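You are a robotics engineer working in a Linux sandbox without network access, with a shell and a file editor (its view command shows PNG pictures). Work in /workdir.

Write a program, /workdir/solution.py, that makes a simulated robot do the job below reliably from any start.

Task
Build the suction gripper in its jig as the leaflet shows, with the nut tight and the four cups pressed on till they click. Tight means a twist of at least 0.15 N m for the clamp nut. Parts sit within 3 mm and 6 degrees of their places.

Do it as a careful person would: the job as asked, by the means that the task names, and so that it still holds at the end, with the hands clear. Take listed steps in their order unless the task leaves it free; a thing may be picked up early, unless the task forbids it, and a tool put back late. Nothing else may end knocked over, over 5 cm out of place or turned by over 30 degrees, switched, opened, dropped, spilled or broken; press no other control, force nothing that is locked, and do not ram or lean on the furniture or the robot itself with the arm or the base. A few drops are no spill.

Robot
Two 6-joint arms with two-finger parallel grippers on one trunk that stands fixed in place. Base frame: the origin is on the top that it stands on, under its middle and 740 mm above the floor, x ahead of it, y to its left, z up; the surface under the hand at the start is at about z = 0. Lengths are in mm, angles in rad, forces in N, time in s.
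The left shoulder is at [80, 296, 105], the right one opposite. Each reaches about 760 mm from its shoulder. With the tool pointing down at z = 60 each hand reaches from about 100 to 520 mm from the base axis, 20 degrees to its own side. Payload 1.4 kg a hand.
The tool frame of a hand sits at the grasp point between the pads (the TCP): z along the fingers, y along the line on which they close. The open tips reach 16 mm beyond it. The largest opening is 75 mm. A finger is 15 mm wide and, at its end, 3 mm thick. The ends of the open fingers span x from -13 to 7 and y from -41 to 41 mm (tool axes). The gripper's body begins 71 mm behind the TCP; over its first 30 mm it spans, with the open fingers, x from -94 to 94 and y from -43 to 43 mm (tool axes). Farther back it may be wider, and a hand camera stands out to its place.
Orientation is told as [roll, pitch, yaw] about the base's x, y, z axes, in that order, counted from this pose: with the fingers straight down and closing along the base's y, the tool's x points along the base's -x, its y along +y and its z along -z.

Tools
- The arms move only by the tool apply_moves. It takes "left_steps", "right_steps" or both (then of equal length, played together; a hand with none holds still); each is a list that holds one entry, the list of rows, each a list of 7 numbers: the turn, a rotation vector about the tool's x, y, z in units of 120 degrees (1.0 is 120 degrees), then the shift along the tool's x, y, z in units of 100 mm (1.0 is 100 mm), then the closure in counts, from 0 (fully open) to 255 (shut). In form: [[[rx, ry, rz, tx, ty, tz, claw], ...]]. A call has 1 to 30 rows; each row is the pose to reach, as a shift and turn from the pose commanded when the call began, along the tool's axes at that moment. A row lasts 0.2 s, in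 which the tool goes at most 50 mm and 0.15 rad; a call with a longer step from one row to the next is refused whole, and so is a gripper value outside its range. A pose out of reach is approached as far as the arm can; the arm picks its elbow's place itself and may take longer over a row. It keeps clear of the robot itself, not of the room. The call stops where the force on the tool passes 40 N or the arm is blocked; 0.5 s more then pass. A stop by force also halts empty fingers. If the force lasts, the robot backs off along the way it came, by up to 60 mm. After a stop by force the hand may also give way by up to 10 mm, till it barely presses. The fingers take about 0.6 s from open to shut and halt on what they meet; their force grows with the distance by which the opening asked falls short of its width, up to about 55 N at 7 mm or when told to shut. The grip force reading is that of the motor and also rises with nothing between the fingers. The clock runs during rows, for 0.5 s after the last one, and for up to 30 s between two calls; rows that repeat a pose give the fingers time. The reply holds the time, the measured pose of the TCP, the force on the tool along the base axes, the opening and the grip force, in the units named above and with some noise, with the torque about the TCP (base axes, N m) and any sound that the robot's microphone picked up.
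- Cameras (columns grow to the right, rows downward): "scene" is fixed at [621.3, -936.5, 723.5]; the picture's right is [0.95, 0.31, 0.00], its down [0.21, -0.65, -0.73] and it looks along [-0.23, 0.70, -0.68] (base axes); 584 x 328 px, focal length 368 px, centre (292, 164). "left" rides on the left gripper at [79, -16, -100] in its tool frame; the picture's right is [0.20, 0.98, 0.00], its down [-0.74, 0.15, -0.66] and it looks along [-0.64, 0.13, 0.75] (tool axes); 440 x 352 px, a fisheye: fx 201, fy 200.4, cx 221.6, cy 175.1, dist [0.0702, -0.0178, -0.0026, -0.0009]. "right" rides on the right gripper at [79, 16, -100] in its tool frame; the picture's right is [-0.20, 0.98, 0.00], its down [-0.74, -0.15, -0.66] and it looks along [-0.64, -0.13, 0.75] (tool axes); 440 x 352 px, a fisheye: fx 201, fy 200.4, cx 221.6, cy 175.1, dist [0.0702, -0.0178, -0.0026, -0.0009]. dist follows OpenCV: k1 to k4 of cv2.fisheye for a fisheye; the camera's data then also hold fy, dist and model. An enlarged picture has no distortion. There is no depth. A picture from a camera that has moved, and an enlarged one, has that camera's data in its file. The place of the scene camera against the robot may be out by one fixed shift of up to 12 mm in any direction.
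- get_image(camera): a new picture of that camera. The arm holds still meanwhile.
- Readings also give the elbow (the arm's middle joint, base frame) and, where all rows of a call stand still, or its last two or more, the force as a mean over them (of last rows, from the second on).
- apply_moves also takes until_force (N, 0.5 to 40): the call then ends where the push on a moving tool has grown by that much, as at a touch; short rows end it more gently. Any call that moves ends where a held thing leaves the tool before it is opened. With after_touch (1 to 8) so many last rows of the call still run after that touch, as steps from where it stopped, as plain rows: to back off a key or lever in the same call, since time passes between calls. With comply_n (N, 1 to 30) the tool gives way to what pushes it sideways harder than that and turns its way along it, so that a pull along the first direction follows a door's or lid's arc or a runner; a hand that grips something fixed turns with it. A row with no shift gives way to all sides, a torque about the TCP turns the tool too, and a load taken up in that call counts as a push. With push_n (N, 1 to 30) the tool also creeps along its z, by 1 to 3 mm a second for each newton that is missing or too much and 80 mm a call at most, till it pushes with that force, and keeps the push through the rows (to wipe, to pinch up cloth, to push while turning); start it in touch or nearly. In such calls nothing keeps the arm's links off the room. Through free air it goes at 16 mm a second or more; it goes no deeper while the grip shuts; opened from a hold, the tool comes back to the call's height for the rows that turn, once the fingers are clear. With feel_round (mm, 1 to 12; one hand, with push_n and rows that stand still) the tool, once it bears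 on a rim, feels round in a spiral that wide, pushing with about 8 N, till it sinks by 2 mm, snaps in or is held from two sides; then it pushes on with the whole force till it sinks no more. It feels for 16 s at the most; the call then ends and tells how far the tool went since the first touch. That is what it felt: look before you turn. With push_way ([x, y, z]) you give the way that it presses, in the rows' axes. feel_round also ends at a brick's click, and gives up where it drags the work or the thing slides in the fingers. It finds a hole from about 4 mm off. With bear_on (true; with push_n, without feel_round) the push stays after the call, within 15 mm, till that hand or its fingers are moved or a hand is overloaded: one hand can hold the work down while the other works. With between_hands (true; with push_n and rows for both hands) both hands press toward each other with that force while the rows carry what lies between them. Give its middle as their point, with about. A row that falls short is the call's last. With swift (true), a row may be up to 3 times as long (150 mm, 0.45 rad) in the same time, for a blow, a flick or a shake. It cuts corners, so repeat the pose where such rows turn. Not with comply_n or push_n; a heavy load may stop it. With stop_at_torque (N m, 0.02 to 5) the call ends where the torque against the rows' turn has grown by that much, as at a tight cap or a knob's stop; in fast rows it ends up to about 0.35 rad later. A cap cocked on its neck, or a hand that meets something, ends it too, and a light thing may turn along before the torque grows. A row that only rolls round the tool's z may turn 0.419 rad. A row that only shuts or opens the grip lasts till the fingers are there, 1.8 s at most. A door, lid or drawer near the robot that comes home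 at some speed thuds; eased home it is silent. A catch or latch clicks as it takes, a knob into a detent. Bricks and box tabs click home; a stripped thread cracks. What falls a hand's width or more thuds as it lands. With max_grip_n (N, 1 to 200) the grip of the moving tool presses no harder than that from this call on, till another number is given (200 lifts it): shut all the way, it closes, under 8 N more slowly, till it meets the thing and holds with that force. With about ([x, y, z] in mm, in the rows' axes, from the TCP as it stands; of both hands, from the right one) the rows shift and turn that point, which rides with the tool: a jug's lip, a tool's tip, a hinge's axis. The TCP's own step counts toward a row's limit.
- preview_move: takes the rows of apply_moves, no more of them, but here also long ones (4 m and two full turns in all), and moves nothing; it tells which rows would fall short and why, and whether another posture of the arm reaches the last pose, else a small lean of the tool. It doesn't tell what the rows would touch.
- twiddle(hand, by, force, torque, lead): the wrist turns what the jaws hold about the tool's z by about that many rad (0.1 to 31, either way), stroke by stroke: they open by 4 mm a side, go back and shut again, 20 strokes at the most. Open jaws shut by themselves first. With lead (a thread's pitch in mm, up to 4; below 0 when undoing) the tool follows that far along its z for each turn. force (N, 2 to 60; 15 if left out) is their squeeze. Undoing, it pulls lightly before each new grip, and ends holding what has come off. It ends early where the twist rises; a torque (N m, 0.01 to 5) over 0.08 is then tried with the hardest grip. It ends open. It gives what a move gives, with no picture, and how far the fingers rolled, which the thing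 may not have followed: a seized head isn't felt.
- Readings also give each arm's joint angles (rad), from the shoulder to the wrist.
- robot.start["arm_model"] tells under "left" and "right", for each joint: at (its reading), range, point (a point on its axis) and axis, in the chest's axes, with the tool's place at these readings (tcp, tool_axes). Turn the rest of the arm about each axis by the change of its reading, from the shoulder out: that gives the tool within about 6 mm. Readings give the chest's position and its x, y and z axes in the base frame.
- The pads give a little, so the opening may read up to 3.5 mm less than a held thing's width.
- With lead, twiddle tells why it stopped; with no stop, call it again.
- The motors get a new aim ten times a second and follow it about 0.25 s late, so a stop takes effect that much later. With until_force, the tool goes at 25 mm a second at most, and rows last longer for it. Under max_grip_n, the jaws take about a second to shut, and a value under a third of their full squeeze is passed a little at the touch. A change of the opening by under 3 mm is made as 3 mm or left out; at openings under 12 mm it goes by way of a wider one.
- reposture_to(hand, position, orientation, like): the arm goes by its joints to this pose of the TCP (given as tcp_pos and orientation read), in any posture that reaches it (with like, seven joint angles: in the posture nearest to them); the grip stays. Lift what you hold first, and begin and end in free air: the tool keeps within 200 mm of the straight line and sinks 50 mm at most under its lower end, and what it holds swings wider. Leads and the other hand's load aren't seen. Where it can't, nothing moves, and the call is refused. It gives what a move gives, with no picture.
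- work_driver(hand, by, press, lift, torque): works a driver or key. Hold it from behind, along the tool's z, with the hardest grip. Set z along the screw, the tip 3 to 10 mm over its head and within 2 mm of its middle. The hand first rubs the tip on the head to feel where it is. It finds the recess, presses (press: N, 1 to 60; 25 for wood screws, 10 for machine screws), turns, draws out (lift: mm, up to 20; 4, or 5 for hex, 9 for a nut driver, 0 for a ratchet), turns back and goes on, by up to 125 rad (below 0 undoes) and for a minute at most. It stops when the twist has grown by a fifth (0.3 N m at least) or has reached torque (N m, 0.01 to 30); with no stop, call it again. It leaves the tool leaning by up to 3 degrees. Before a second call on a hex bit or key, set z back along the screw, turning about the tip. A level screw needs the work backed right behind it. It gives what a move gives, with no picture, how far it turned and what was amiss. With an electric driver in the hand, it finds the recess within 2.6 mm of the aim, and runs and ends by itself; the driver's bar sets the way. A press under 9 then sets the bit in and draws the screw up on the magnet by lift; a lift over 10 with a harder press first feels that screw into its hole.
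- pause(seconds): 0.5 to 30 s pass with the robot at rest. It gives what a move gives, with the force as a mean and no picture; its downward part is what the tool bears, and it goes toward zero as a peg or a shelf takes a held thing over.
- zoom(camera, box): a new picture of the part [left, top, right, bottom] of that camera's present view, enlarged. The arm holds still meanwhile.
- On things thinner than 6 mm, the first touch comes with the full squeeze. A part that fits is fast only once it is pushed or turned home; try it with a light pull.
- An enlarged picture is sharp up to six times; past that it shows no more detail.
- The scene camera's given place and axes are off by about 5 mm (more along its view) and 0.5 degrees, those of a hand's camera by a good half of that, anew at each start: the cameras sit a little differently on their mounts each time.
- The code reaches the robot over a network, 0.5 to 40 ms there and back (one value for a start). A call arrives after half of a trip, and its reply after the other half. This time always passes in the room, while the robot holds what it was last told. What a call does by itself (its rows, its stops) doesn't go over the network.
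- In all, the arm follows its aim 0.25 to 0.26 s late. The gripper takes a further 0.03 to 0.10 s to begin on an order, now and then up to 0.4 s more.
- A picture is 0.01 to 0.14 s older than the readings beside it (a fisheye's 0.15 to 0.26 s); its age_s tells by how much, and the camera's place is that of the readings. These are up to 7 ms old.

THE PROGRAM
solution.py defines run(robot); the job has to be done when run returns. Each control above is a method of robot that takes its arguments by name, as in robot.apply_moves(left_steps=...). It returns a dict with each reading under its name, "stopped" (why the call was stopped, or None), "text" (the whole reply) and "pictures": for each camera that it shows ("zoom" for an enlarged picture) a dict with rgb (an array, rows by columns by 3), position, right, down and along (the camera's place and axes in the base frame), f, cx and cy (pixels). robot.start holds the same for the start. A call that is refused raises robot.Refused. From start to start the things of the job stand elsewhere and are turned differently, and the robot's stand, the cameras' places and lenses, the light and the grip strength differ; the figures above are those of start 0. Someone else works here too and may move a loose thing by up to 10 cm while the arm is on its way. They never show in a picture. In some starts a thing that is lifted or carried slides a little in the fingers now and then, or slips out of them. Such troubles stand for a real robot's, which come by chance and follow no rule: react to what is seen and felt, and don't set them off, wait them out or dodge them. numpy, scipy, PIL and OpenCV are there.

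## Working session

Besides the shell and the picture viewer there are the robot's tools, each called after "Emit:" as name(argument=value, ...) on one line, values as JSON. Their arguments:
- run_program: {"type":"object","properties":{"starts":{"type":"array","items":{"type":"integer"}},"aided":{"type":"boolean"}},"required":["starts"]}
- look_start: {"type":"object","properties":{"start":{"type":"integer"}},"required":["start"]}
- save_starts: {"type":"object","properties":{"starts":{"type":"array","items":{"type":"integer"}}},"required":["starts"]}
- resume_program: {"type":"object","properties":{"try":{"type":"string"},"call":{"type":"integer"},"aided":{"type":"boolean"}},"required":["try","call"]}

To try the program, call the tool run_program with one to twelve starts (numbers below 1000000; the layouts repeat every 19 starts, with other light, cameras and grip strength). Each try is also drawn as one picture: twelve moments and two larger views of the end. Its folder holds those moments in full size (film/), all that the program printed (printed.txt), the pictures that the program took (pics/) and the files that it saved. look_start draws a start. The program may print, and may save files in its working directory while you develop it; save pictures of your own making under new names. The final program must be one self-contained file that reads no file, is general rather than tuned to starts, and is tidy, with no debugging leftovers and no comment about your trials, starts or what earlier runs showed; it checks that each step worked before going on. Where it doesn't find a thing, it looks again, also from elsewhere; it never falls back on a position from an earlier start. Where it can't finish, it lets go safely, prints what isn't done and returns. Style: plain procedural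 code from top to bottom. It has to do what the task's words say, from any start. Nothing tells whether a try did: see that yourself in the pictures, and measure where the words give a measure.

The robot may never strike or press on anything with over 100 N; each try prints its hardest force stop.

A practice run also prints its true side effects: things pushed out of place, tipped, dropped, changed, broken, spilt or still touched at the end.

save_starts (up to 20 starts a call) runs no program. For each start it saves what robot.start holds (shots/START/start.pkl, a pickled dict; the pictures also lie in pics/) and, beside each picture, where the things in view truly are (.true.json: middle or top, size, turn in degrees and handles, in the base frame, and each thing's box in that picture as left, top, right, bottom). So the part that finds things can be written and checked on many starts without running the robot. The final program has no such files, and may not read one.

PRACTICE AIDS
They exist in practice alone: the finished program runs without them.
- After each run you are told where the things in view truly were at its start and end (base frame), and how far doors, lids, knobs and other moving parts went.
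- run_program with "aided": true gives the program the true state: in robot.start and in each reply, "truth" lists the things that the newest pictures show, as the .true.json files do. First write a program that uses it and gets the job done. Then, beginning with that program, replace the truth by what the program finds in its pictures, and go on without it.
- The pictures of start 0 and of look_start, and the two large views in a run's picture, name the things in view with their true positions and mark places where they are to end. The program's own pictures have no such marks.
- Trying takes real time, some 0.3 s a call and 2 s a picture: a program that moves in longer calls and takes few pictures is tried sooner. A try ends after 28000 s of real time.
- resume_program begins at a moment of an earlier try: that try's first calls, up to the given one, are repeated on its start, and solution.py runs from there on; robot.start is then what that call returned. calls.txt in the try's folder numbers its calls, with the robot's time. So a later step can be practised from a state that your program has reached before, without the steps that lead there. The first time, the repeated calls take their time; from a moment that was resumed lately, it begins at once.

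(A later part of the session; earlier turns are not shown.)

```bash
cd /workdir && cat src/40_arm*
```

```text
# ---------------------------------------------------- where the hands truly are
# The readings are off by a turn in each joint, the sag of the shoulder, and the seats of the arm and the gripper.

SAG = 1.8e-5  # rad for each mm of reach
DOUBT = np.r_[[0.06] * 6, 0.5, 20, 20, 6, 0.008, 0.008, 0.02, [8] * 3, [0.01] * 3]
SHOULDER = np.array([0, 1, 0, 0, 0, 0])


def note(reply):
    """Takes in the readings and sounds of a reply."""
    for hand, side in zip(HANDS, (-1, 1)):
        read = np.eye(4)
        read[:3, :3] = Rotation.from_euler("xyz", reply[hand + "_orientation"]).as_matrix()
        read = shift(reply[hand + "_tcp_pos"]) @ read @ DOWN
        q = (np.delete(reply[hand + "_joint angles"], 2) - [0, 0, 0, 0, np.pi / 2, 0]) * [side, 1, 1, 1, side, side]
        rough, weight = forward(hand, q), np.array([20] * 3 + [3000] * 3)
        miss = np.r_[read[:3, 3] - rough[:3, 3], vector(read @ inv(rough))[3:]] * weight
        J = jacobian(hand, q) * weight[:, None]
        S[hand].update(q=q + np.linalg.solve(J.T @ J + 1e6 * np.eye(6), J.T @ miss), gap=reply[hand + "_finger_gap"],
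                       force=np.array(reply[hand + "_wrist_force"]), torque=np.array(reply[hand + "_ft_torque"]))
    S["heard"] += " ".join(line for line in reply["text"].splitlines() if not re.match(r"(left|right)(_| joints)|chest |t:", line))
    S["t"] = reply["t"]  # dev
    return reply


def reach_of(q):
    """How far out the wrist is; the shoulder's load grows with it."""
    return LINKS[1][2] * np.sin(q[..., 1:2]) + LINKS[2][2] * np.sin(q[..., 1:2] + q[..., 2:3] - 0.24)


def true_frames(hand, q=None):
    arm = S[hand]
    q = (arm["q"] if q is None else q) + arm["offsets"]
    frames = [arm["stand"] @ F for F in link_frames(hand, q + arm["sag"] * reach_of(q))]
    return frames[:5] + [frames[5] @ arm["mount"]]


def tool_at(hand, q=None):
    """The true pose of the tool, now or at other angles."""
    return true_frames(hand, q)[5]


def angles_for(hand, T):
    arm = S[hand]
    q = inverse(hand, inv(arm["stand"]) @ T @ inv(arm["mount"]))
    return q - arm["sag"] * reach_of(q) - arm["offsets"]


def adopt(hand, errors):
    arm = S[hand]
    arm.update(errors=errors, offsets=errors[:6], sag=SAG * (1 + errors[6]) * SHOULDER,
               stand=shift(arm["base"]) @ motion(errors[7:13]) @ shift(-arm["base"]),
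               mount=arm["told lens"] @ motion(errors[13:]) @ inv(arm["lens"]))


def learn_errors(hand):
    """Fits an arm's errors to its sightings of the jig, and to the heights at which it saw parts stand."""
    arm = S[hand]
    q, seen, weights = (np.array([s[key] for s in arm["sightings"]]) for key in ("q", "seen", "weight"))
    levels = np.reshape(arm["levels"], (-1, 9))

    def misses(errors):
        adopt(hand, errors)
        off = inv(S["jig"]["pose"]) @ tool_at(hand, q) @ arm["lens"] @ seen
        off = np.c_[off[:, :3, 3], Rotation.from_matrix(off[:, :3, :3]).as_rotvec()]
        up = (tool_at(hand, levels[:, :6]) @ arm["lens"])[:, 2]
        heights = np.sum(up[:, :3] * levels[:, 6:], 1) + up[:, 3]
        return np.r_[np.einsum("nij,ni->nj", weights, off).ravel(), heights / 0.8, errors / DOUBT]

    adopt(hand, least_squares(misses, arm["errors"], x_scale=DOUBT, loss="soft_l1", f_scale=2, max_nfev=25).x)
    S["rms"] = misses(arm["errors"])[:-19].std()  # dev


# ------------------------------------------------------------ keeping clear

FOOT_ZONE = [drum(38, 0, 170), hull(-44, 44, -116, 116, -50, 62, 38), hull(-50, 50, -81, 81, 0, 82, 49)]
MAST_ZONE = [drum(58, -50, 53), drum(25, 0, 100), drum(26, 0, 900, MAST)]
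FOREARM = np.array([(0, 0, z, 38) for z in range(-245, 1, 49)] + [(60, 0, -245, 46), (55, 0, -205, 42)], float)


def arm_hulls(hand, q=None):
    F = true_frames(hand, q)
    foot = S[hand]["stand"] @ shift(*S[hand]["base"][:2])
    return [drum(48, 0, 150, foot), hull(-40, 40, -105, 105, 0, 4, frame=foot), drum(42, -264, 45, F[1]),
            hull(-40, 105, -42, 42, -285, -165, frame=F[2]), drum(38, -245, 40, F[2]), drum(50, -74, 45, F[3]),
            drum(40, -200, -100, F[5] @ shift(-44)), hull(-94, 10, -70, 70, -101, -42, frame=F[5]),
            hull(-45, 7, -55, 55, -42, 16, frame=F[5]), hull(0, 95, -30, 30, -135, -85, frame=F[5])]


def gripper_balls(hand, gap):
    """The gripper as balls (x, y, z, radius) in the tool's axes; those of the fingers are mere points."""
    cuts, balls = np.array(FINGER_CUTS[::-1]), []
    for z in (16, 13.5, 8, 1, -6, -13, -22, -32, -42):
        back, front, recess, thick = (np.interp(z, cuts[:, 0], cuts[:, k]) for k in range(1, 5))
        balls += [(x, side * (gap / 2 + y), z, 0) for x in np.linspace(back, front, 2 + int((front - back) / 14))
                  for y in (recess, thick) for side in (1, -1)]
    for x in np.linspace(-83, -1, 5):
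        balls += [(x, y, -55, 14) for y in np.linspace(-1, 1, 5) * (gap / 2 + 19)]
        balls += [(x, y, -82, 20) for y in (-27, 0, 27)]
    camera = S[hand]["lens"][:3, 3]
    balls += [(*(camera + (camera - [-10, 0, -135]) * -k / 5), 13) for k in range(1, 5)]
    return np.array(balls + [(*(camera + [4, 0, -5]), 18), (-44, 0, -125, 40), (-44, 0, -175, 46), (-44, 0, -235, 52)])


def load_balls(kind, grip):
    """A held part as balls in the tool's axes."""
    balls = []
    for T, half, rounding in KINDS[kind]["hulls"]:
        radius = min(half)
        lines = [np.linspace(radius - h, h - radius, 1 + int(np.ceil(2 * (h - radius) / max(radius, 8)))) for h in half]
        balls += [(*centre, radius) for centre in moved(grip @ T, np.stack(np.meshgrid(*lines), -1).reshape(-1, 3))]
    return np.array(balls)


def hulls_of(thing):
    return [(thing["pose"] @ T, half, rounding) for T, half, rounding in KINDS[thing["kind"]]["hulls"]]


def thing_hulls(but=()):
    return [one for thing in S["things"] if thing["state"] != "held" and not any(thing is b for b in but) for one in hulls_of(thing)]


def all_hulls(but=()):
    """The hulls of all that stands on the table, the arms' feet included."""
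    return thing_hulls(but) + arm_hulls("left")[:2] + arm_hulls("right")[:2]


def other_of(hand):
    return HANDS[1 - HANDS.index(hand)]


def obstacles(hand, but=()):
    """The hulls of all that a hand has to keep clear of on its way."""
    other = arm_hulls(other_of(hand))
    return thing_hulls(but) + other[:2] + [(T, half + 15, r + 15) for T, half, r in other[2:]] + arm_hulls(hand)[:2]


def surroundings(hand, but=()):
    """The hulls round a hand at work, the robot's own zone apart; the other arm is taken as parked out of the way."""
    return thing_hulls([*but, *things("mast")]) + [drum(62, 120, 460, shift(*S[other_of(hand)]["base"][:2]))]


def distances(points, one_hull):
    T, half, rounding = one_hull
    d = np.abs((points - T[:3, 3]) @ T[:3, :3]) - half + [rounding, rounding, 0]
    flat = np.hypot(np.maximum(d[..., 0], 0), np.maximum(d[..., 1], 0)) + np.minimum(np.maximum(d[..., 0], d[..., 1]), 0) - rounding
    return np.hypot(np.maximum(flat, 0), np.maximum(d[..., 2], 0)) + np.minimum(np.maximum(flat, d[..., 2]), 0)


def clearance(tools, balls, hulls, most=30.0):
    """For each tool pose, how far its balls stay from the hulls (up to most), and from the table."""
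    points = balls[:, :3] @ tools[:, :3, :3].transpose(0, 2, 1) + tools[:, None, :3, 3]
    middle = np.array([-10, 0, -70])
    middles, extent = tools[:, :3, :3] @ middle + tools[:, :3, 3], (norm(balls[:, :3] - middle) + balls[:, 3]).max()
    lowest, room = (points[..., 2] - balls[:, 3]).min(1), np.full(len(tools), most)
    for one in hulls:
        top = one[0][2, 3] + np.abs(one[0][2, :3]) @ one[1]
        near = np.flatnonzero((distances(middles, one) < extent + room) & (lowest < top + room))
        room[near] = np.minimum(room[near], (distances(points[near], one) - balls[:, 3]).min(1, initial=most))
    return room, lowest


def own_room(hand, q, gap):
    """For each set of angles, how far the arm stays outside the zone that the robot keeps free round its own body."""
    F, balls = link_frames(hand, q), gripper_balls(hand, gap)
    balls[balls[:, 0] > 25, 3] -= 7  # the robot allows for less of the camera
    feet = [(shift(*S[side]["base"][:2]) @ T, half, rounding) for side in HANDS for T, half, rounding in FOOT_ZONE]
    return np.minimum.reduce([clearance(F[5], balls, feet + MAST_ZONE)[0], clearance(F[2], FOREARM, MAST_ZONE)[0] - 8,
                              clearance(inv(F[1]) @ F[5], balls, [drum(72, -264, 45)])[0]])


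def balls_now(hand, gap=None):
    arm = S[hand]
    balls = gripper_balls(hand, max(arm["gap"], gap or 0))
    return np.vstack([balls, load_balls(arm["load"]["kind"], arm["grip"])]) if arm["load"] else balls


def spaced(hand, corners, mm, rad):
    """Joint angles along straight legs between corners, with steps of the tool no longer than given."""
    path = [corners[0]]
    for a, b in zip(corners, corners[1:]):
        T = forward(hand, np.linspace(a, b, 5))
        cosine = (np.einsum("nij,nij->n", T[1:, :3, :3], T[:-1, :3, :3]) - 1) / 2
        steps = 4 * max(norm(np.diff(T[:, :3, 3], axis=0)).max() / mm, np.arccos(np.clip(cosine, -1, 1)).max() / rad)
        path += list(np.linspace(a, b, 1 + int(np.ceil(max(steps, np.abs(b - a).max() / (1.2 * rad), 1))))[1:])


def way_to(hand, goal, gap=None):
    """Corners of a way through the joints' angles that rises over the small things and keeps clear of the rest."""
    start, balls, hulls = S[hand]["q"], balls_now(hand, gap), obstacles(hand)
    others = hulls[:-2]

    def is_clear(corners):
        path = spaced(hand, corners, 12, 0.08)
        tools = tool_at(hand, path)
        room, lowest = clearance(tools, balls, hulls)
        gone = np.r_[0, np.cumsum(norm(np.diff(tools[:, :3, 3], axis=0)))]
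        aside = [norm(tools[:, :2, 3] - tools[end, :2, 3]) for end in (0, -1)]
        wanted = np.minimum.reduce([room[0] - 2 + 0.1 * gone, room[-1] - 2 + 0.1 * (gone[-1] - gone), np.full(len(path), 22)])
        height = np.minimum.reduce([lowest[0] - 4 + 0.5 * aside[0], lowest[-1] - 4 + 0.5 * aside[1], np.full(len(path), 92)])
        if (room < wanted).any() or (lowest < height).any():
            return False
        own = np.minimum(own_room(hand, path, max(S[hand]["gap"], gap or 0)), clearance(true_frames(hand, path)[2], FOREARM, others)[0])
        return own.min() >= min(own[0] - 1, own[-1] - 1, 3)

    def lifted(q, lift, fold):
        return np.clip(q + np.array([0, -lift - fold, fold, 0, 0, 0]), Q_LOW, Q_HIGH)

    ways = [[start, goal]]
    for lift, fold in itertools.product((0.08, 0.16, 0.3, 0.5), (0, 0.3, 0.7)):
        a, b = lifted(start, lift, fold), lifted(goal, lift, fold)
        ways += [[start, a, goal], [start, b, goal], [start, a, b, goal]]
    ways.sort(key=lambda way: np.abs(np.diff(way, axis=0) * [1, 1.5, 1.2, 0.6, 0.5, 0.5]).max(1).sum() + 0.05 * len(way))
    for _ in range(150):
        lift, fold = S["dice"].uniform(0.05, 0.5, 2), S["dice"].uniform(-0.2, 0.8, 2)
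        middle = np.clip((start + goal) / 2 + S["dice"].normal([0, -0.6, 0.2, 0, 0, 0], [0.4, 0.3, 0.4, 0.3, 0.3, 0.6]), Q_LOW, Q_HIGH)
        ways.append([start, lifted(start, lift[0], fold[0]), middle, lifted(goal, lift[1], fold[1]), goal])
    return next((way for way in ways if is_clear(np.array(way))), None)


# ------------------------------------------------------------------- moving

STIFFNESS = np.array([80, 80, 80, 10, 10, 10]) * 1000  # N mm for each rad
FRICTION = np.array([[9, 0, 14, 20, 17, 14], [9, 0, 20, 23, 17, 14]]) / 1000


def lag(q, way):
    """How far friction holds each joint behind its order, going forward (1) or back (-1)."""
    load = np.maximum(reach_of(q), 180) * SHOULDER / 1e6
    return way * np.where(way > 0, FRICTION[0] + 65 * load, FRICTION[1] + 90 * load)


def claw_for(gap):
    return int(np.clip(round(255 * (1 - gap / 75)), 0, 255))


def reset_aim(hand):
    """Orders the arm to where it is, so that its commanded pose is known again."""
    arm = S[hand]
    T = forward(hand, arm["q"])
    angles = Rotation.from_matrix((T @ DOWN)[:3, :3]).as_euler("xyz")
    arm["aim"] = arm["q"]
    with contextlib.suppress(S["robot"].Refused):  # an arm that has stopped short of its own body is ordered there already
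        note(S["robot"].reposture_to(hand=hand, position=T[:3, 3].tolist(), orientation=angles.tolist()))


def send(hand, orders, gap=None, **options):
    """Plays joint orders as rows; gap is the opening asked. Returns False where a call was cut short."""
    arm = S[hand]
    if gap is not None:
        arm["claw"] = claw_for(gap)
    orders = spaced(hand, [arm["aim"], *np.clip(orders, Q_LOW - 0.03, Q_HIGH + 0.03)], 46, 0.14)[1:]
    for rows in np.array_split(orders, -(-len(orders) // 30)):
        steps = [vector(step) for step in inv(forward(hand, arm["aim"])) @ forward(hand, rows)]
        steps = [[*(v[3:] / np.radians(120)), *(v[:3] / 100), arm["claw"]] for v in steps]
        before = len(S["heard"])
        reply = note(S["robot"].apply_moves(**{hand + "_steps": [steps]}, **options))
        arm["aim"] = rows[-1]
        data("send", hand, rows, arm["q"], arm["force"], arm["gap"])  # dev
        if re.sub(r"stops so far: \d+(, the hardest at \d+ N)?", "", S["heard"][before:]).strip(): log("HEARD", S["heard"][before:])  # dev
        if "commanded pose is now the measured one" in S["heard"][before:]:
            arm["aim"] = arm["q"]
            return False
        if reply["stopped"] or re.search("short|out of reach", S["heard"][before:]) or np.abs(arm["q"] - arm["aim"]).max() > 0.07:
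            log("RESYNC", reply["stopped"], (arm["q"] - arm["aim"]) * 1000)  # dev
            reset_aim(hand)
            return False
    return True


def follow(hand, path, gap=None, lead=0.0, **options):
    """Moves along a path of joint angles, leading each joint by its friction, and comes to rest at the end."""
    led = path[1:] + lag(path[1:], np.tanh(np.diff(path, axis=0) * max(len(path) - 1, 1) / 0.004))
    done = send(hand, np.array([*led, led[-1], path[-1]]) + lead, gap, **options)
    if not options and np.abs(S[hand]["q"] - path[-1]).max() > 0.022:
        note(S["robot"].pause(seconds=0.6))  # a stretched arm may still be on its way
    return done


def travel(hand, goal, gap=None):
    """Goes to joint angles by a clear way. Returns whether it got there."""
    way = way_to(hand, goal, gap)
    if way is None: log("no way", hand, S[hand]["q"], goal)  # dev
    return way is not None and follow(hand, spaced(hand, way, 38, 0.115), gap)


def glide(hand, T, gap=None, step=15.0):
    """Goes to a tool pose in a straight line, as nearly as the joints allow."""
    now = tool_at(hand)
    way = vector(inv(now) @ T)
    count = int(np.ceil(max(norm(way[:3]) / step, norm(way[3:]) / 0.08, 1)))
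    path = angles_for(hand, np.array([between(now, T, k / count) for k in range(1, count + 1)]))
    path = np.clip(path[~np.isnan(path).any(1)], Q_LOW - 0.02, Q_HIGH + 0.02)
    return len(path) > 0 and follow(hand, np.vstack([S[hand]["q"], path]), gap)


def lowered(hand, q, depth):
    """The angles at which the shoulder alone has lowered the tool by depth."""
    return q - depth * SHOULDER / jacobian(hand, q)[2, 1]


def sink(hand, depth):
    """Lowers the tool by the shoulder alone, so that no other joint slips."""
    q = S[hand]["q"]
    path = np.linspace(q, lowered(hand, q, depth), 2 + int(abs(depth) / 3))[1:]
    led = path + lag(path, SHOULDER * np.sign(depth))
    return send(hand, [*led, led[-1], path[-1]])


def sink_to(hand, height):
    """Brings the tool down to a height, making up for what friction holds back."""
    extra = 0.0
    for attempt in range(3):
        depth = tool_at(hand)[2, 3] - height
        if depth > 1.2 or (depth < -1.5 and not attempt):
            sink(hand, depth + extra)
            extra += max(tool_at(hand)[2, 3] - height, 0)


def bearing(hand, point, force, twist=0.0):
    """How far the orders have to lead the joints for a point of the tool to press with a force and twist (N mm)."""
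    J = jacobian(hand, S[hand]["q"])
    torque = np.cross(tool_at(hand)[:3, :3] @ point, force) + [0, 0, twist]
    return np.r_[force, torque] @ J / STIFFNESS


def wiggle(hand, point, push, side, twist=0.0):
    """Presses a point of the tool down while a side force goes round, which shakes a part down a chamfer."""
    q, angles = S[hand]["q"], np.arange(16) * np.pi / 4
    down = q + lag(q, SHOULDER) + bearing(hand, point, [0, 0, -push])
    rows = [down + bearing(hand, point, [side * np.cos(a), side * np.sin(a), 0], twist * np.sin(1.5 * a)) for a in angles]
    return send(hand, [down, *rows, down, down])


def miss_of(hand, T, points):
    """How far points of the tool will be from their places at T, once it has sunk to that height."""
    drop = tool_at(hand)[2, 3] - T[2, 3]
    then = tool_at(hand, lowered(hand, S[hand]["q"], drop))
    return max(norm(moved(then, points) - moved(T, points)).max(), 25 * norm(vector(inv(then) @ T)[3:]))


def settle(hand, T, height, tolerance, points, rounds=5):
    """Brings the tool to where it has only to sink by height to be at T. Returns how far it will miss.

    It makes the same short descent again and again and corrects its aim each time.
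    All joints turn in that descent, so none sticks, and it ends nearly alike each time.
    """
    arm, goal = S[hand], angles_for(hand, T)
    if np.isnan(goal).any():
        return np.inf
    goal, run = lowered(hand, goal, -height), np.array([0.016, 0.03, 0.016, 0, 0, 0.025])
    J = jacobian(hand, goal)[:2]
    run[3:5] = np.clip(np.linalg.lstsq(J[:, 3:5], -J @ run, rcond=None)[0], -0.05, 0.05)
    trace = []  # dev
    for attempt in range(rounds):
        end = goal + arm["bias"]
        back, ramp = end - run + lag(end, -np.sign(run)), np.linspace(end - run, end, 6) + lag(end, np.sign(run))
        send(hand, [(arm["q"] + 2 * back) / 3, back, *ramp, ramp[-1], end])
        arm["bias"] = np.clip(arm["bias"] + (goal - arm["q"]) * max(0.8 - 0.2 * attempt, 0.45), -0.02, 0.02)
        trace.append(round(float(miss_of(hand, T, points)), 1))  # dev
        if miss_of(hand, T, points) < tolerance * (1 + 0.15 * attempt):
            break
    log("   settle", trace, arm["bias"] * 1000)  # dev
    return miss_of(hand, T, points)


def backing(tools):
    """The way in which a tool leaves a part, for each mm of height: straight up, or along its fingers if it is tipped backward."""
    return np.where(tools[..., 2, :1] > 0.05, tools[..., :3, 2] / tools[..., 2, 2:3], [0, 0, 1])


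def backed(tools, height):
    poses = tools.copy()
    poses[..., :3, 3] += height * backing(tools)
    return poses


def above(hand, T, height, gap):
    """A tool pose this much over T; where the arm can't be there, it is tipped or shifted a little."""
    outward, poses = turn(2, np.arctan2(*(T[:2, 3] - S[hand]["base"][:2])[::-1])), []
    for tip, out in ((0, 0), (0.1, 0), (0, -10), (0, 10), (0.2, 0), (0, -25), (0, 25), (0.3, 0), (0, -45), (0, 45), (0.2, 30), (0.45, 0)):
        P = shift(out * outward[:3, 0]) @ backed(T, height)
        P[:3, :3] = (outward @ turn(1, -tip) @ inv(outward) @ T)[:3, :3]
        poses.append(P)
    q = angles_for(hand, np.array(poses))
    able = in_range(q) * (1 + (own_room(hand, np.nan_to_num(q), gap) > 0))
    return poses[able.argmax()]
```

```bash
cd /workdir && cat src/50_survey*
```

```text
# ------------------------------------------------------------------ looking

STOCK = {"hub": 1, "stem": 4, "long arm": 1, "short arm": 1, "ejector": 1, "nut": 1, "spring": 4, "cup": 4, "tray": 1}
TABLE_MIDDLE, TABLE_REACH = np.array([350.0, 0.0]), 760


def things(kind=None, state=None):
    return [t for t in S["things"] if kind in (None, t["kind"]) and state in (None, t["state"])]


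def add_thing(kind, pose, state="loose"):
    S["things"].append(dict(kind=kind, pose=pose, state=state, failures=[], strayed=S["handled"]))
    log("add", kind, vector(pose)[:3], np.degrees(yaw_of(pose)))  # dev
    return S["things"][-1]


def forget(thing):
    """Strikes off a part that is not where it was thought to be; the next search begins there."""
    S["things"] = [other for other in S["things"] if other is not thing]
    S["lost at"], thing["state"] = thing["pose"][:3, 3], "lost"
    log("FORGET", thing["kind"], thing["pose"][:3, 3])  # dev


def bodies(camera, but=(), margin=None):
    """All that a camera may see, as (shape, pose); with a margin, as hulls that are so much too big."""
    found = []
    for thing in S["things"]:
        about = KINDS[thing["kind"]]
        if about["shape"] and thing["state"] != "held" and not any(thing is b for b in but):
            found.append((about["shape"] if margin is None else filled(about["hulls"], margin), thing["pose"]))
    for hand in HANDS:
        arm = S[hand]
        found.append((fingers(arm["gap"]), tool_at(hand)) if hand == camera else (filled(arm_hulls(hand), 8), np.eye(4)))
        if arm["load"] and not any(arm["load"] is b for b in but):
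            found.append((KINDS[arm["load"]["kind"]]["shape"], tool_at(hand) @ arm["grip"]))
    return found


def peek(camera, points, margin=10.0):
    """An enlarged picture that takes in the points and so many mm round them."""
    lens = S["scene"] if camera == "scene" else S[camera]["fisheye"]
    pose = S["scene error"] @ lens["told"] if camera == "scene" else tool_at(camera) @ S[camera]["lens"]
    local = moved(inv(pose), np.reshape(points, (-1, 3)))
    uv, extra = project(lens, local), (margin * lens["f"] / norm(local))[:, None]
    limit = np.array(lens["size"])
    low, high = np.clip((uv - extra).min(0), 0, limit), np.clip((uv + extra).max(0), 0, limit)
    side = np.clip((high - low).max(), 60, 300)
    corner = np.clip((low + high - side) / 2, 0, limit - side)
    reply = S["robot"].zoom(camera=camera, box=[int(v) for v in (*corner, *(corner + side))])
    return prepared(reply["pictures"]["zoom"], pose)


def scene_picture():
    """The scene camera's view of the table at four times its size, pieced together."""
    whole = prepared(S["robot"].get_image(camera="scene")["pictures"]["scene"])
    width, height = np.array(whole["size"]) // 4
    rgb = cv2.resize(whole["rgb"][:4 * height, :4 * width].astype(np.float32), None, fx=4, fy=4)
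    spots = pixels(whole, table_spots(40))
    for i, j in np.unique((spots[inside(whole, spots, 0)] // [width, height]).astype(int).clip(0, 3), axis=0):
        box = [int(v) for v in (i * width, j * height, (i + 1) * width, (j + 1) * height)]
        tile = cv2.resize(S["robot"].zoom(camera="scene", box=box)["pictures"]["zoom"]["rgb"], (4 * width, 4 * height))
        area = rgb[4 * box[1]:4 * box[3], 4 * box[0]:4 * box[2]]
        area[:] = tile * (area.mean((0, 1)) / tile.mean((0, 1)))
    picture = prepared(dict(whole, rgb=rgb, f=4 * whole["f"], cx=4 * whole["cx"], cy=4 * whole["cy"]))
    return dict(picture, pose=S["scene error"] @ picture["told"])


def table_spots(step):
    """Spots on the table that a hand can reach."""
    spots = np.stack(np.meshgrid(np.arange(-60, 800, step), np.arange(-720, 721, step), 0.0), -1).reshape(-1, 3)
    reach = np.array([norm(spots[:, :2] - S[hand]["base"][:2]) for hand in HANDS]).min(0)
    return spots[(reach > 110) & (reach < 740)]


def parked(hand, swing):
    return np.array([swing * np.sign(S[hand]["base"][1]), -0.45, 1.9, 1.45, 0, 0])


def park_swings(hand):
    """The swings at which an arm can wait, those that hide least from the scene camera first."""
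    whole, spots = S["scene"], table_spots(25)
    weight, swings = np.exp(-(norm(spots[:, :2] - [330, 0]) / 350) ** 2), np.array([0.9, 1.2, 1.5, 1.9, 2.3])
    seen = [weight @ sampled(open_view(whole, [(filled(arm_hulls(hand, parked(hand, swing))), np.eye(4))]), pixels(whole, spots))
            for swing in swings]
    return swings[np.argsort(-np.array(seen) / weight.sum() + 0.02 * np.abs(swings - 1.5))]


def draw_back(hand, swing):
    """Folds an arm and swings it aside; nothing on the table has to be known for that."""
    folded = parked(hand, swing)
    return follow(hand, spaced(hand, [S[hand]["q"], np.r_[S[hand]["q"][0], folded[1:]], folded], 38, 0.115), 75)


def find_jig(camera, picture, centre, reach):
    """Adds the jig if a picture shows it; the scene camera is levelled by it."""
    found = find(picture, "jig", centre, reach, bodies(camera, margin=8), sureness=12)
    log("jig", camera, [f[:2] for f in found])  # dev
    if found and found[0][0] > 0.6:
        seen = fit_pose([picture], KINDS["jig"]["shape"], found[0][2], [5, 5, 8, 0.006, 0.006, 0.02], bodies(camera))[0]
        jig = on_table("jig", shift(0.5 * (at_height(picture, pixels(picture, seen[:3, 3]), 0) - seen[:3, 3])) @ seen)
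        picture["pose"] = jig @ inv(seen) @ picture["pose"]
        S["jig"], S["adrift"] = add_thing("jig", jig, "fixed"), camera != "scene"
        if camera == "scene":
            S["scene error"] = jig @ inv(seen)


def find_jig_and_leaflet():
    """Finds both: with the scene camera, or else with the hands' cameras from high up. Returns the scene camera's picture."""
    for choice in range(2):
        for hand in HANDS:
            draw_back(hand, park_swings(hand)[choice])
        overview = scene_picture()
        S["overview"] = open_view(S["scene"], bodies("scene", margin=10))
        if not things("jig"):
            find_jig("scene", overview, TABLE_MIDDLE, 450)
        if things("jig"):
            find_leaflet("scene", overview)
        if things("leaflet"):
            return overview
    for (shoulder, elbow), swing, hand in itertools.product(((-0.42, 1.62), (-0.55, 1.45)), (0.3, -0.4, 1.0), HANDS):
        if not things("leaflet") and go_to(hand, np.r_[parked(hand, swing)[0], shoulder, elbow, 1.45, 0, 0], 75):
            picture = peek(hand, moved(tool_at(hand), [[x, y, 300] for x in (-200, 120) for y in (-300, 300)]))
            if not things("jig"):
                find_jig(hand, picture, at_height(picture, np.array(picture["size"]) / 2, 0), 300)
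                if things("jig"):
                    find_leaflet("scene", overview)
            if things("jig") and not things("leaflet"):
                find_leaflet(hand, picture)
    return overview


def find_leaflet(camera, picture):
    """Adds the leaflet, and the wall behind it, if a picture shows its print facing the jig."""
    jig, mask = S["jig"]["pose"], open_view(picture, bodies(camera, margin=8))
    fits = [match_print(picture, mask, P @ shift(0, behind) @ turn(2, yaw), 240)
            for P in twins("jig", jig) for behind in (260, 340, 420) for yaw in np.arange(-0.6, 0.61, 0.15)]
    for reach, swing, count in ((60, 0.08, 8), (20, 0.04, 4), (10, 0.02, 2)):
        fits = sorted([fit for fit in fits if moved(inv(fit[1]), jig[:3, 3])[1] < -200], key=lambda fit: -fit[0])[:count]
        fits = [max((match_print(picture, mask, T @ turn(2, yaw), reach) for yaw in (-swing, 0, swing)), key=lambda fit: fit[0])
                for _, T in fits]
    merit, T = max(fits, key=lambda fit: fit[0], default=(0, None))
    log("leaflet", merit)  # dev
    if merit > 0.47:
        add_thing("leaflet", T, "fixed")
        add_thing("wall", upright(T[0, 3], T[1, 3], yaw_of(nearest_twin("jig", jig, T))) @ shift(0, 110), "fixed")


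def jig_guesses(picture, hiding):
    """Where the jig may be in a picture from a camera that is turned and shifted by more than is known; the likeliest first."""
    jig, eye, mask, guesses = S["jig"]["pose"], picture["pose"][:3, 3], open_view(picture, hiding), []
    for yaw, farther in itertools.product((-0.12, 0, 0.12), (-0.14, -0.07, 0, 0.07, 0.14)):
        T = shift(farther * (jig[:3, 3] - eye)) @ jig @ turn(2, yaw)
        standing, P = slide(picture, mask, "jig", T, 70)
        swing = np.cross(*[unit(moved(pose, KINDS["jig"]["middle"]) - eye) for pose in (T, P)])
        guesses.append((standing, shift(eye) @ motion([0, 0, 0, *swing]) @ shift(-eye) @ T))
    return [T for _, T in sorted(guesses, key=lambda guess: -guess[0])]


def sight_jig(hand, sighting):
    """Measures the jig in a picture from a hand's camera; returns whether it was seen well."""
    arm, jig, shape = S[hand], S["jig"]["pose"], KINDS["jig"]["shape"]
    tool = tool_at(hand, sighting["q"])
    picture, hiding = dict(sighting["picture"], pose=tool @ arm["lens"]), [(fingers(75), tool)]

    def fitted(T, reach):
        reaches = np.geomspace(max(reach * scale_at(picture, T[:3, 3]), 6), 2.5, 6)
        return fit_pose([picture], shape, T, [20, 20, 20, 0.1, 0.1, 0.1], hiding, reaches)

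    best = fitted(picture["pose"] @ sighting["seen"], 4) if "seen" in sighting else fitted(jig, 10)
    for T in [jig, *jig_guesses(picture, hiding)[:4]] if best[1] < 0.85 else []:
        if best[1] < 0.85:
            best = max(best, fitted(T, 15), fitted(T, 7), key=lambda fit: fit[1])
    T, share, count, doubt = best
    log("sight jig", hand, round(share, 2), count, round(picture["f"]), vector(inv(jig) @ T) * [1, 1, 1, 1000, 1000, 1000], np.sqrt(np.diag(doubt)) * [1, 1, 1, 1000, 1000, 1000])  # dev
    if share < 0.85: show("jig", picture, [(shape, T)], hiding)  # dev
    doubt = 2 * doubt + np.diag(np.square([0.5, 0.5, 0.3, 0.001, 0.001, 0.002]))
    sighting.update(seen=inv(picture["pose"]) @ T, weight=np.linalg.cholesky(inv(doubt)))
    return share > 0.75 and count > 60


def viewpoints(hand, swings, count):
    """Random arm angles at which the hand points downward, well clear of all things."""
    angles = S["dice"].uniform([swings[0], -0.6, 0.7, 0, -0.6, -1.9], [swings[1], 1.2, 2.5, 1.45, 0.6, 1.9], (count, 6))
    tools = tool_at(hand, angles)
    able = (tools[:, 2, 2] < -0.65) & (tools[:, 2, 3] > 120) & (tools[:, 2, 3] < 330)
    room, lowest = clearance(tools[able], gripper_balls(hand, 75), surroundings(hand) + KINDS["mast"]["hulls"], 60)
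    return angles[able][(room > 55) & (lowest > 110) & (own_room(hand, angles[able], 75) > 5)]


def in_view(hand, angles, points):
    """For each set of angles: which points the hand's camera shows clear of the fingers, and the way to them."""
    tools = tool_at(hand, angles)
    sight = points - (tools @ S[hand]["lens"])[:, None, :3, 3]
    local = sight @ tools[:, :3, :3]
    ahead, aside = np.arctan2(-local[..., 0], local[..., 2]), np.arctan2(np.abs(local[..., 1]), norm(local[..., ::2]))
    return (ahead > 0) & (ahead < 0.6) & (aside < 0.6), sight


def jig_views(hand, count):
    """Arm angles, as unlike as may be, from which the hand's camera has a good view of the jig."""
    jig = S["jig"]["pose"]
    way = jig[:2, 3] - S[hand]["base"][:2]
    angles = viewpoints(hand, np.arctan2(way[1], way[0]) + np.array([-0.7, 0.7]), 30000)
    shown, sight = in_view(hand, angles, moved(jig, [[x, y, 23] for x in (-120, 0, 120) for y in (-82, 0, 82)]))
    distance = norm(sight[:, 4])
    good = (shown.mean(1) > 0.6) & (distance < max(300, norm(way) - 170)) & (sight[:, 4, 2] < -0.55 * distance)
    angles, merit = angles[good], (shown.mean(1) + distance / 400 - 0.1 * norm(angles[:, 4:]))[good]
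    log("views", len(angles))  # dev
    views = [angles[merit.argmax()]] if len(angles) else []
    while 0 < len(views) < count:
        views.append(angles[np.argmax(norm((angles[:, None] - views) * [2, 1.5, 1.5, 1.5, 1.5, 0.7]).min(1))])
    return views


def learn_lens(hand, pictures):
    """Finds how a hand's camera truly sits, from its view of the open fingers."""
    arm = S[hand]
    own, shape, lens = [dict(picture, pose=arm["told lens"]) for picture in pictures], fingers(75), arm["told lens"]
    spread = [4, 4, 8, 0.005, 0.005, 0.005]
    fits = [fit_pose(own[:2], shape, np.eye(4), spread, (), (20, 10, 5, 2.5), lens, [x, 0, z, 0, 0, 0], 60)
            for x, z in itertools.product((-4, 0, 4), (-8, 0, 8))]
    start = vector(inv(lens) @ max(fits, key=lambda fit: fit[1])[0] @ lens)
    T, share, _, _ = fit_pose(own, shape, np.eye(4), spread, (), (5, 3, 2.5), lens, start, 150)
    log("lens", hand, np.round([f[1] for f in fits], 2), share, vector(T) * [1, 1, 1, 1000, 1000, 1000])  # dev
    show("lens", own[0], [(fingers(75), T)], [])  # dev
    arm["lens"] = inv(T) @ arm["told lens"]
    adopt(hand, arm["errors"])


def anchor_jig(hand):
    """Moves a jig that only a hand's camera has found so that this arm stands where it is told to."""
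    arm = S[hand]
    drift = upright(*(arm["base"][:2] + arm["errors"][7:9]), arm["errors"][0] + arm["errors"][12]) @ shift(*-arm["base"][:2])
    S["jig"]["pose"], S["adrift"] = inv(drift) @ S["jig"]["pose"], False
    log("anchor", milli(drift), S["jig"]["pose"][:3, 3])  # dev
    arm["errors"][[0, 7, 8, 12]] = 0
    learn_errors(hand)


def calibrate(hand, count):
    """Learns an arm's errors from views of the jig. Returns whether there were enough."""
    arm, views, sightings, close_ups = S[hand], jig_views(hand, count), [], []
    while views:
        view = views.pop(np.argmin(norm(np.array(views) - arm["q"])) if sightings else 0)
        if not go_to(hand, view, 75):
            continue
        margin = 50 if len(arm["sightings"]) < 2 else 15
        sightings.append(dict(q=arm["q"], picture=peek(hand, corners_of("jig", S["jig"]["pose"]), margin)))
        if len(close_ups) < 4:
            close_ups.append(peek(hand, moved(tool_at(hand), [[0, 45, 10], [0, -45, 10]])))
        if sight_jig(hand, sightings[-1]):
            arm["sightings"].append(sightings[-1])
            learn_errors(hand)
    if arm["sightings"]:
        learn_lens(hand, close_ups)
        arm["sightings"] = [sighting for sighting in sightings if sight_jig(hand, sighting)]
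    if len(arm["sightings"]) < 3:
        return False
    learn_errors(hand)
    if S["adrift"]:
        anchor_jig(hand)
    log(hand, "errors", arm["errors"][:6] * 1000, arm["errors"][6:] * ([1] * 4 + [1000] * 3 + [1] * 3 + [1000] * 3), "rms", S["rms"], len(arm["sightings"]))  # dev
    return True


def label_side():
    """Finds the jig's axes as the leaflet has them, with the label toward -x."""
    patch, ink = np.stack(np.meshgrid(np.arange(-108, -35, 0.5), np.arange(-74, -54, 0.5), 23.0), -1)[:, :, 0], np.zeros(2)
    sightings = [sighting for hand in HANDS for sighting in S[hand]["sightings"]]
    for sighting, side in itertools.product(sightings, (0, 1)):
        picture = sighting["picture"]
        uv = project(picture, moved(sighting["seen"] @ turn(2, side * np.pi), patch))
        light = sampled(np.log(picture["planes"][..., 0] + 4), uv)
        detail = np.abs(light - cv2.GaussianBlur(light, (0, 0), 4)) * inside(picture, uv)
        ink[side] += np.minimum(detail, 0.05).mean()
    log("label", ink * 1000)  # dev
    for sighting in sightings:
        del sighting["picture"]
    S["front"] = S["jig"]["pose"] @ turn(2, np.pi * ink.argmax())


def missing():
    return [kind for kind, count in STOCK.items() if len(things(kind)) < count]


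def refit(picture, kind, T, hiding, reach):
    """Fits a part that rests within reach (mm) of T. Returns how well it stands out, how well it fits, and its pose."""
    standing, slid = slide(picture, open_view(picture, hiding), kind, T, reach)
    near = 0.03 * KINDS[kind]["size"] + 2.5
    best = settle_on_table(picture, kind, slid, hiding, near, 1.0, thorough=True)
    if best[1] < 0.75 and norm(slid[:3, 3] - T[:3, 3]) > near:
        best = max(best, settle_on_table(picture, kind, T, hiding, near, 1.0), key=lambda fit: fit[1])
    return standing, best[1], best[0]


def fine_fit(picture, kind, T, hiding):
    """Fits a resting part as exactly as may be. Returns its pose, the share of its edges that were found, and their number."""
    rough, lean = "rough" in KINDS[kind], 0.03 if is_lying(T) else 0.004
    return fit_pose([picture], KINDS[kind]["shape"], on_table(kind, T) if rough else T, [4, 4, 0.7 if rough else 4, lean, lean, 0.05],
                    hiding, [], shift(moved(T, KINDS[kind]["middle"])), finish=narrowing(picture, kind, T, 1.6 if rough else 1.3))[:3]


def refit_fallen(picture, kind, T, hiding):
    """As refit, for a part that may have fallen over: of its ways to rest, that one counts which accounts for most edges."""
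    centre = moved(T, KINDS[kind]["middle"])[:2]
    rivals = [P for rest in rests_of(kind) for _, _, P in find(picture, kind, centre, 35, hiding, [rest])[:1]]
    fits = [refit(picture, kind, on_table(kind, P), hiding, 10) for P in [T, *rivals]]
    log("   rests", kind, [(round(float(b), 2), round(np.degrees(lean_of(P)))) for _, b, P in fits])  # dev
    return max(fits, key=lambda fit: fit[1] if kind == "spring" else np.prod(fine_fit(picture, kind, fit[2], hiding)[1:]))


def spot(camera, picture, kind, centre, reach, most, but=()):
    """The poses of up to most parts of a kind that a picture shows; a close-up settles what is doubtful."""
    rests, poses = rests_of(kind)[:None if S["handled"] else 1], []
    found = find(picture, kind, centre, reach, bodies(camera, but, margin=2), rests, most, sureness=3)
    log("stock", camera, kind, [(round(float(a), 2), round(float(b), 2), *T[:2, 3].round().astype(int).tolist(), round(np.degrees(lean_of(T)))) for a, b, T in found])  # dev
    found = [f for f in found if is_free(kind, f[2], but)]
    if kind == "spring":  # its wire is too fine to show from afar
        found = sorted([(0.5, standing, T) for _, standing, T in found if standing > 0.3], key=lambda f: -f[1])
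    for share, _, T in found[:most + 2]:
        if share > 0.35 and (share < 0.7 or len(rests) > 1) and len(poses) < most:
            close_up, hiding = peek(camera, corners_of(kind, T), 25), bodies(camera, but)
            _, share, T = refit_fallen(close_up, kind, T, hiding) if len(rests) > 1 else refit(close_up, kind, on_table(kind, T), hiding, 10)
            log("   close-up", kind, round(float(share), 2), T[:2, 3], round(np.degrees(lean_of(T))))  # dev
            if len(rests) > 1: show("close-up " + kind, close_up, [(KINDS[kind]["shape"], T)], hiding)  # dev
        if share > 0.6:
            poses.append(on_table(kind, T))
    return poses[:most]


def take_stock(camera, picture, centre, reach):
    """Adds the missing parts that a picture shows."""
    for kind in sorted(missing(), key=lambda kind: KINDS[kind]["tint"] not in HUES):
        for T in spot(camera, picture, kind, centre, reach, STOCK[kind] - len(things(kind))):
            if is_free(kind, T):
                add_thing(kind, T)


def is_free(kind, T, but=()):
    """Whether a thing could stand there, beside all else that is known."""
    centre = moved(T, KINDS[kind]["middle"])[None]
    return all(distances(centre, one)[0] > 3 for one in all_hulls(but))


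def search(kinds):
    """Looks over the table with the hands' cameras, from one place after another, until no part of these kinds is missing.

    It begins near where a part was lost, or else with what the scene camera could not see.
    """
    near, S["lost at"] = S["lost at"], None
    spots = moved(S["front"], np.stack(np.meshgrid(np.arange(-600, 601, 25), np.arange(-380, 330, 25), 15), -1).reshape(-1, 3))
    spots = spots[np.all([distances(spots, one) > 5 for one in thing_hulls(things(state="loose"))], axis=0)]
    worth = np.exp(-(norm((moved(inv(S["front"]), spots)) / [520, 300, 1e9])) ** 4)
    if near is None:
        worth *= 1 - 0.7 * sampled(S["overview"], pixels(S["scene"], spots))
    else:
        worth = 0.01 * worth + np.exp(-(norm(spots[:, :2] - near[:2]) / 130) ** 2)
    views = []
    for hand in HANDS:
        angles = viewpoints(hand, (-2.3, 2.3), 7000)
        shown, sight = in_view(hand, angles, spots)
        views += [(hand, q, good) for q, good in zip(angles, shown & (norm(sight) < 400) & (sight[..., 2] < -0.6 * norm(sight)))]
    for _ in range(30):
        if not set(missing()) & set(kinds):
            break
        hand, q, good = views.pop(np.argmax([worth[good].sum() * (1 + 0.4 * (hand == S["working"])) for hand, _, good in views]))
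        if good.any() and go_to(hand, q, 75):
            picture = peek(hand, spots[good], 25)
            log("search", hand, spots[good].mean(0), good.sum(), round(worth.sum()), missing())  # dev
            take_stock(hand, picture, spots[good].mean(0)[:2], 260)
            worth[good] *= 0.5 - 0.38 * sampled(open_view(picture, bodies(hand)), pixels(picture, spots[good]))


def make_room(hand, goal=None):
    """Parks the other arm before this one sets to work, on the side away from the angles that it goes to."""
    other, S["working"] = other_of(hand), hand
    if goal is not None:
        tools, balls = tool_at(hand, goal)[None], gripper_balls(hand, 75)
        rests = np.array([parked(other, swing) + [0, out, -out, 0, 0, 0] for out in (0, 0.65) for swing in (1.5, 0.9, 2.2, 0.3)])
        room, _ = clearance(tool_at(other, rests), gripper_balls(other, 75), thing_hulls())
        rests = [S[other]["rest"], *rests[(room > 15) & (own_room(other, rests, 75) > 3)]]
        S[other]["rest"] = max(rests, key=lambda q: clearance(tools, balls, arm_hulls(other, q)[2:], 110.0)[0][0])
    if norm(S[other]["q"] - S[other]["rest"]) < 0.2:
        return True
    if norm(tool_at(hand)[:2, 3] - S[other]["base"][:2]) < 330:
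        travel(hand, S[hand]["rest"])
    return travel(other, S[other]["rest"], 75)


def go_to(hand, goal, gap=None):
    return not np.isnan(goal).any() and make_room(hand, goal) and travel(hand, goal, gap)


def begin(robot):
    S.update(robot=robot, things=[], heard="", working=None, handled=False, dice=np.random.default_rng(0),
             scene=prepared(robot.start["pictures"]["scene"]))
    S["scene error"], S["lost at"] = np.eye(4), None
    for hand in HANDS:
        shoulder = robot.start["arm_model"][hand]["point"]
        base = np.array([*shoulder[0][:2], robot.start["chest position"][2]])
        S[hand] = dict(base=base, bias=np.zeros(6), claw=0, load=None, sightings=[], levels=[],
                       fisheye=prepared(robot.start["pictures"][hand]))
    note(robot.start)
    for hand in HANDS:
        arm = S[hand]
        arm["lens"] = arm["told lens"] = inv(forward(hand, arm["q"])) @ arm["fisheye"]["told"]
        adopt(hand, np.zeros(len(DOUBT)))
    for hand in HANDS:
        S[hand]["rest"] = parked(hand, park_swings(hand)[0])
        reset_aim(hand)
    add_thing("mast", np.eye(4), "fixed")


def survey():
    """Finds all things and learns both arms' errors. Returns what stands in the way of the job, if anything."""
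    picture = find_jig_and_leaflet()
    if not things("leaflet"):
        return "the jig or the leaflet was not found"
    if not S["adrift"]:
        take_stock("scene", picture, TABLE_MIDDLE, TABLE_REACH)
    S["main"] = min(HANDS, key=lambda hand: norm(S["jig"]["pose"][:2, 3] - S[hand]["base"][:2]))
    for hand in sorted(HANDS, key=lambda hand: (hand == S["main"]) != S["adrift"]):
        if not calibrate(hand, 10 if hand == S["main"] else 7):
            return "the %s arm could not be measured against the jig" % hand
    things("mast")[0]["pose"] = upright(*np.mean([S[hand]["errors"][7:9] for hand in HANDS], axis=0))
    label_side()
    search(STOCK)
```

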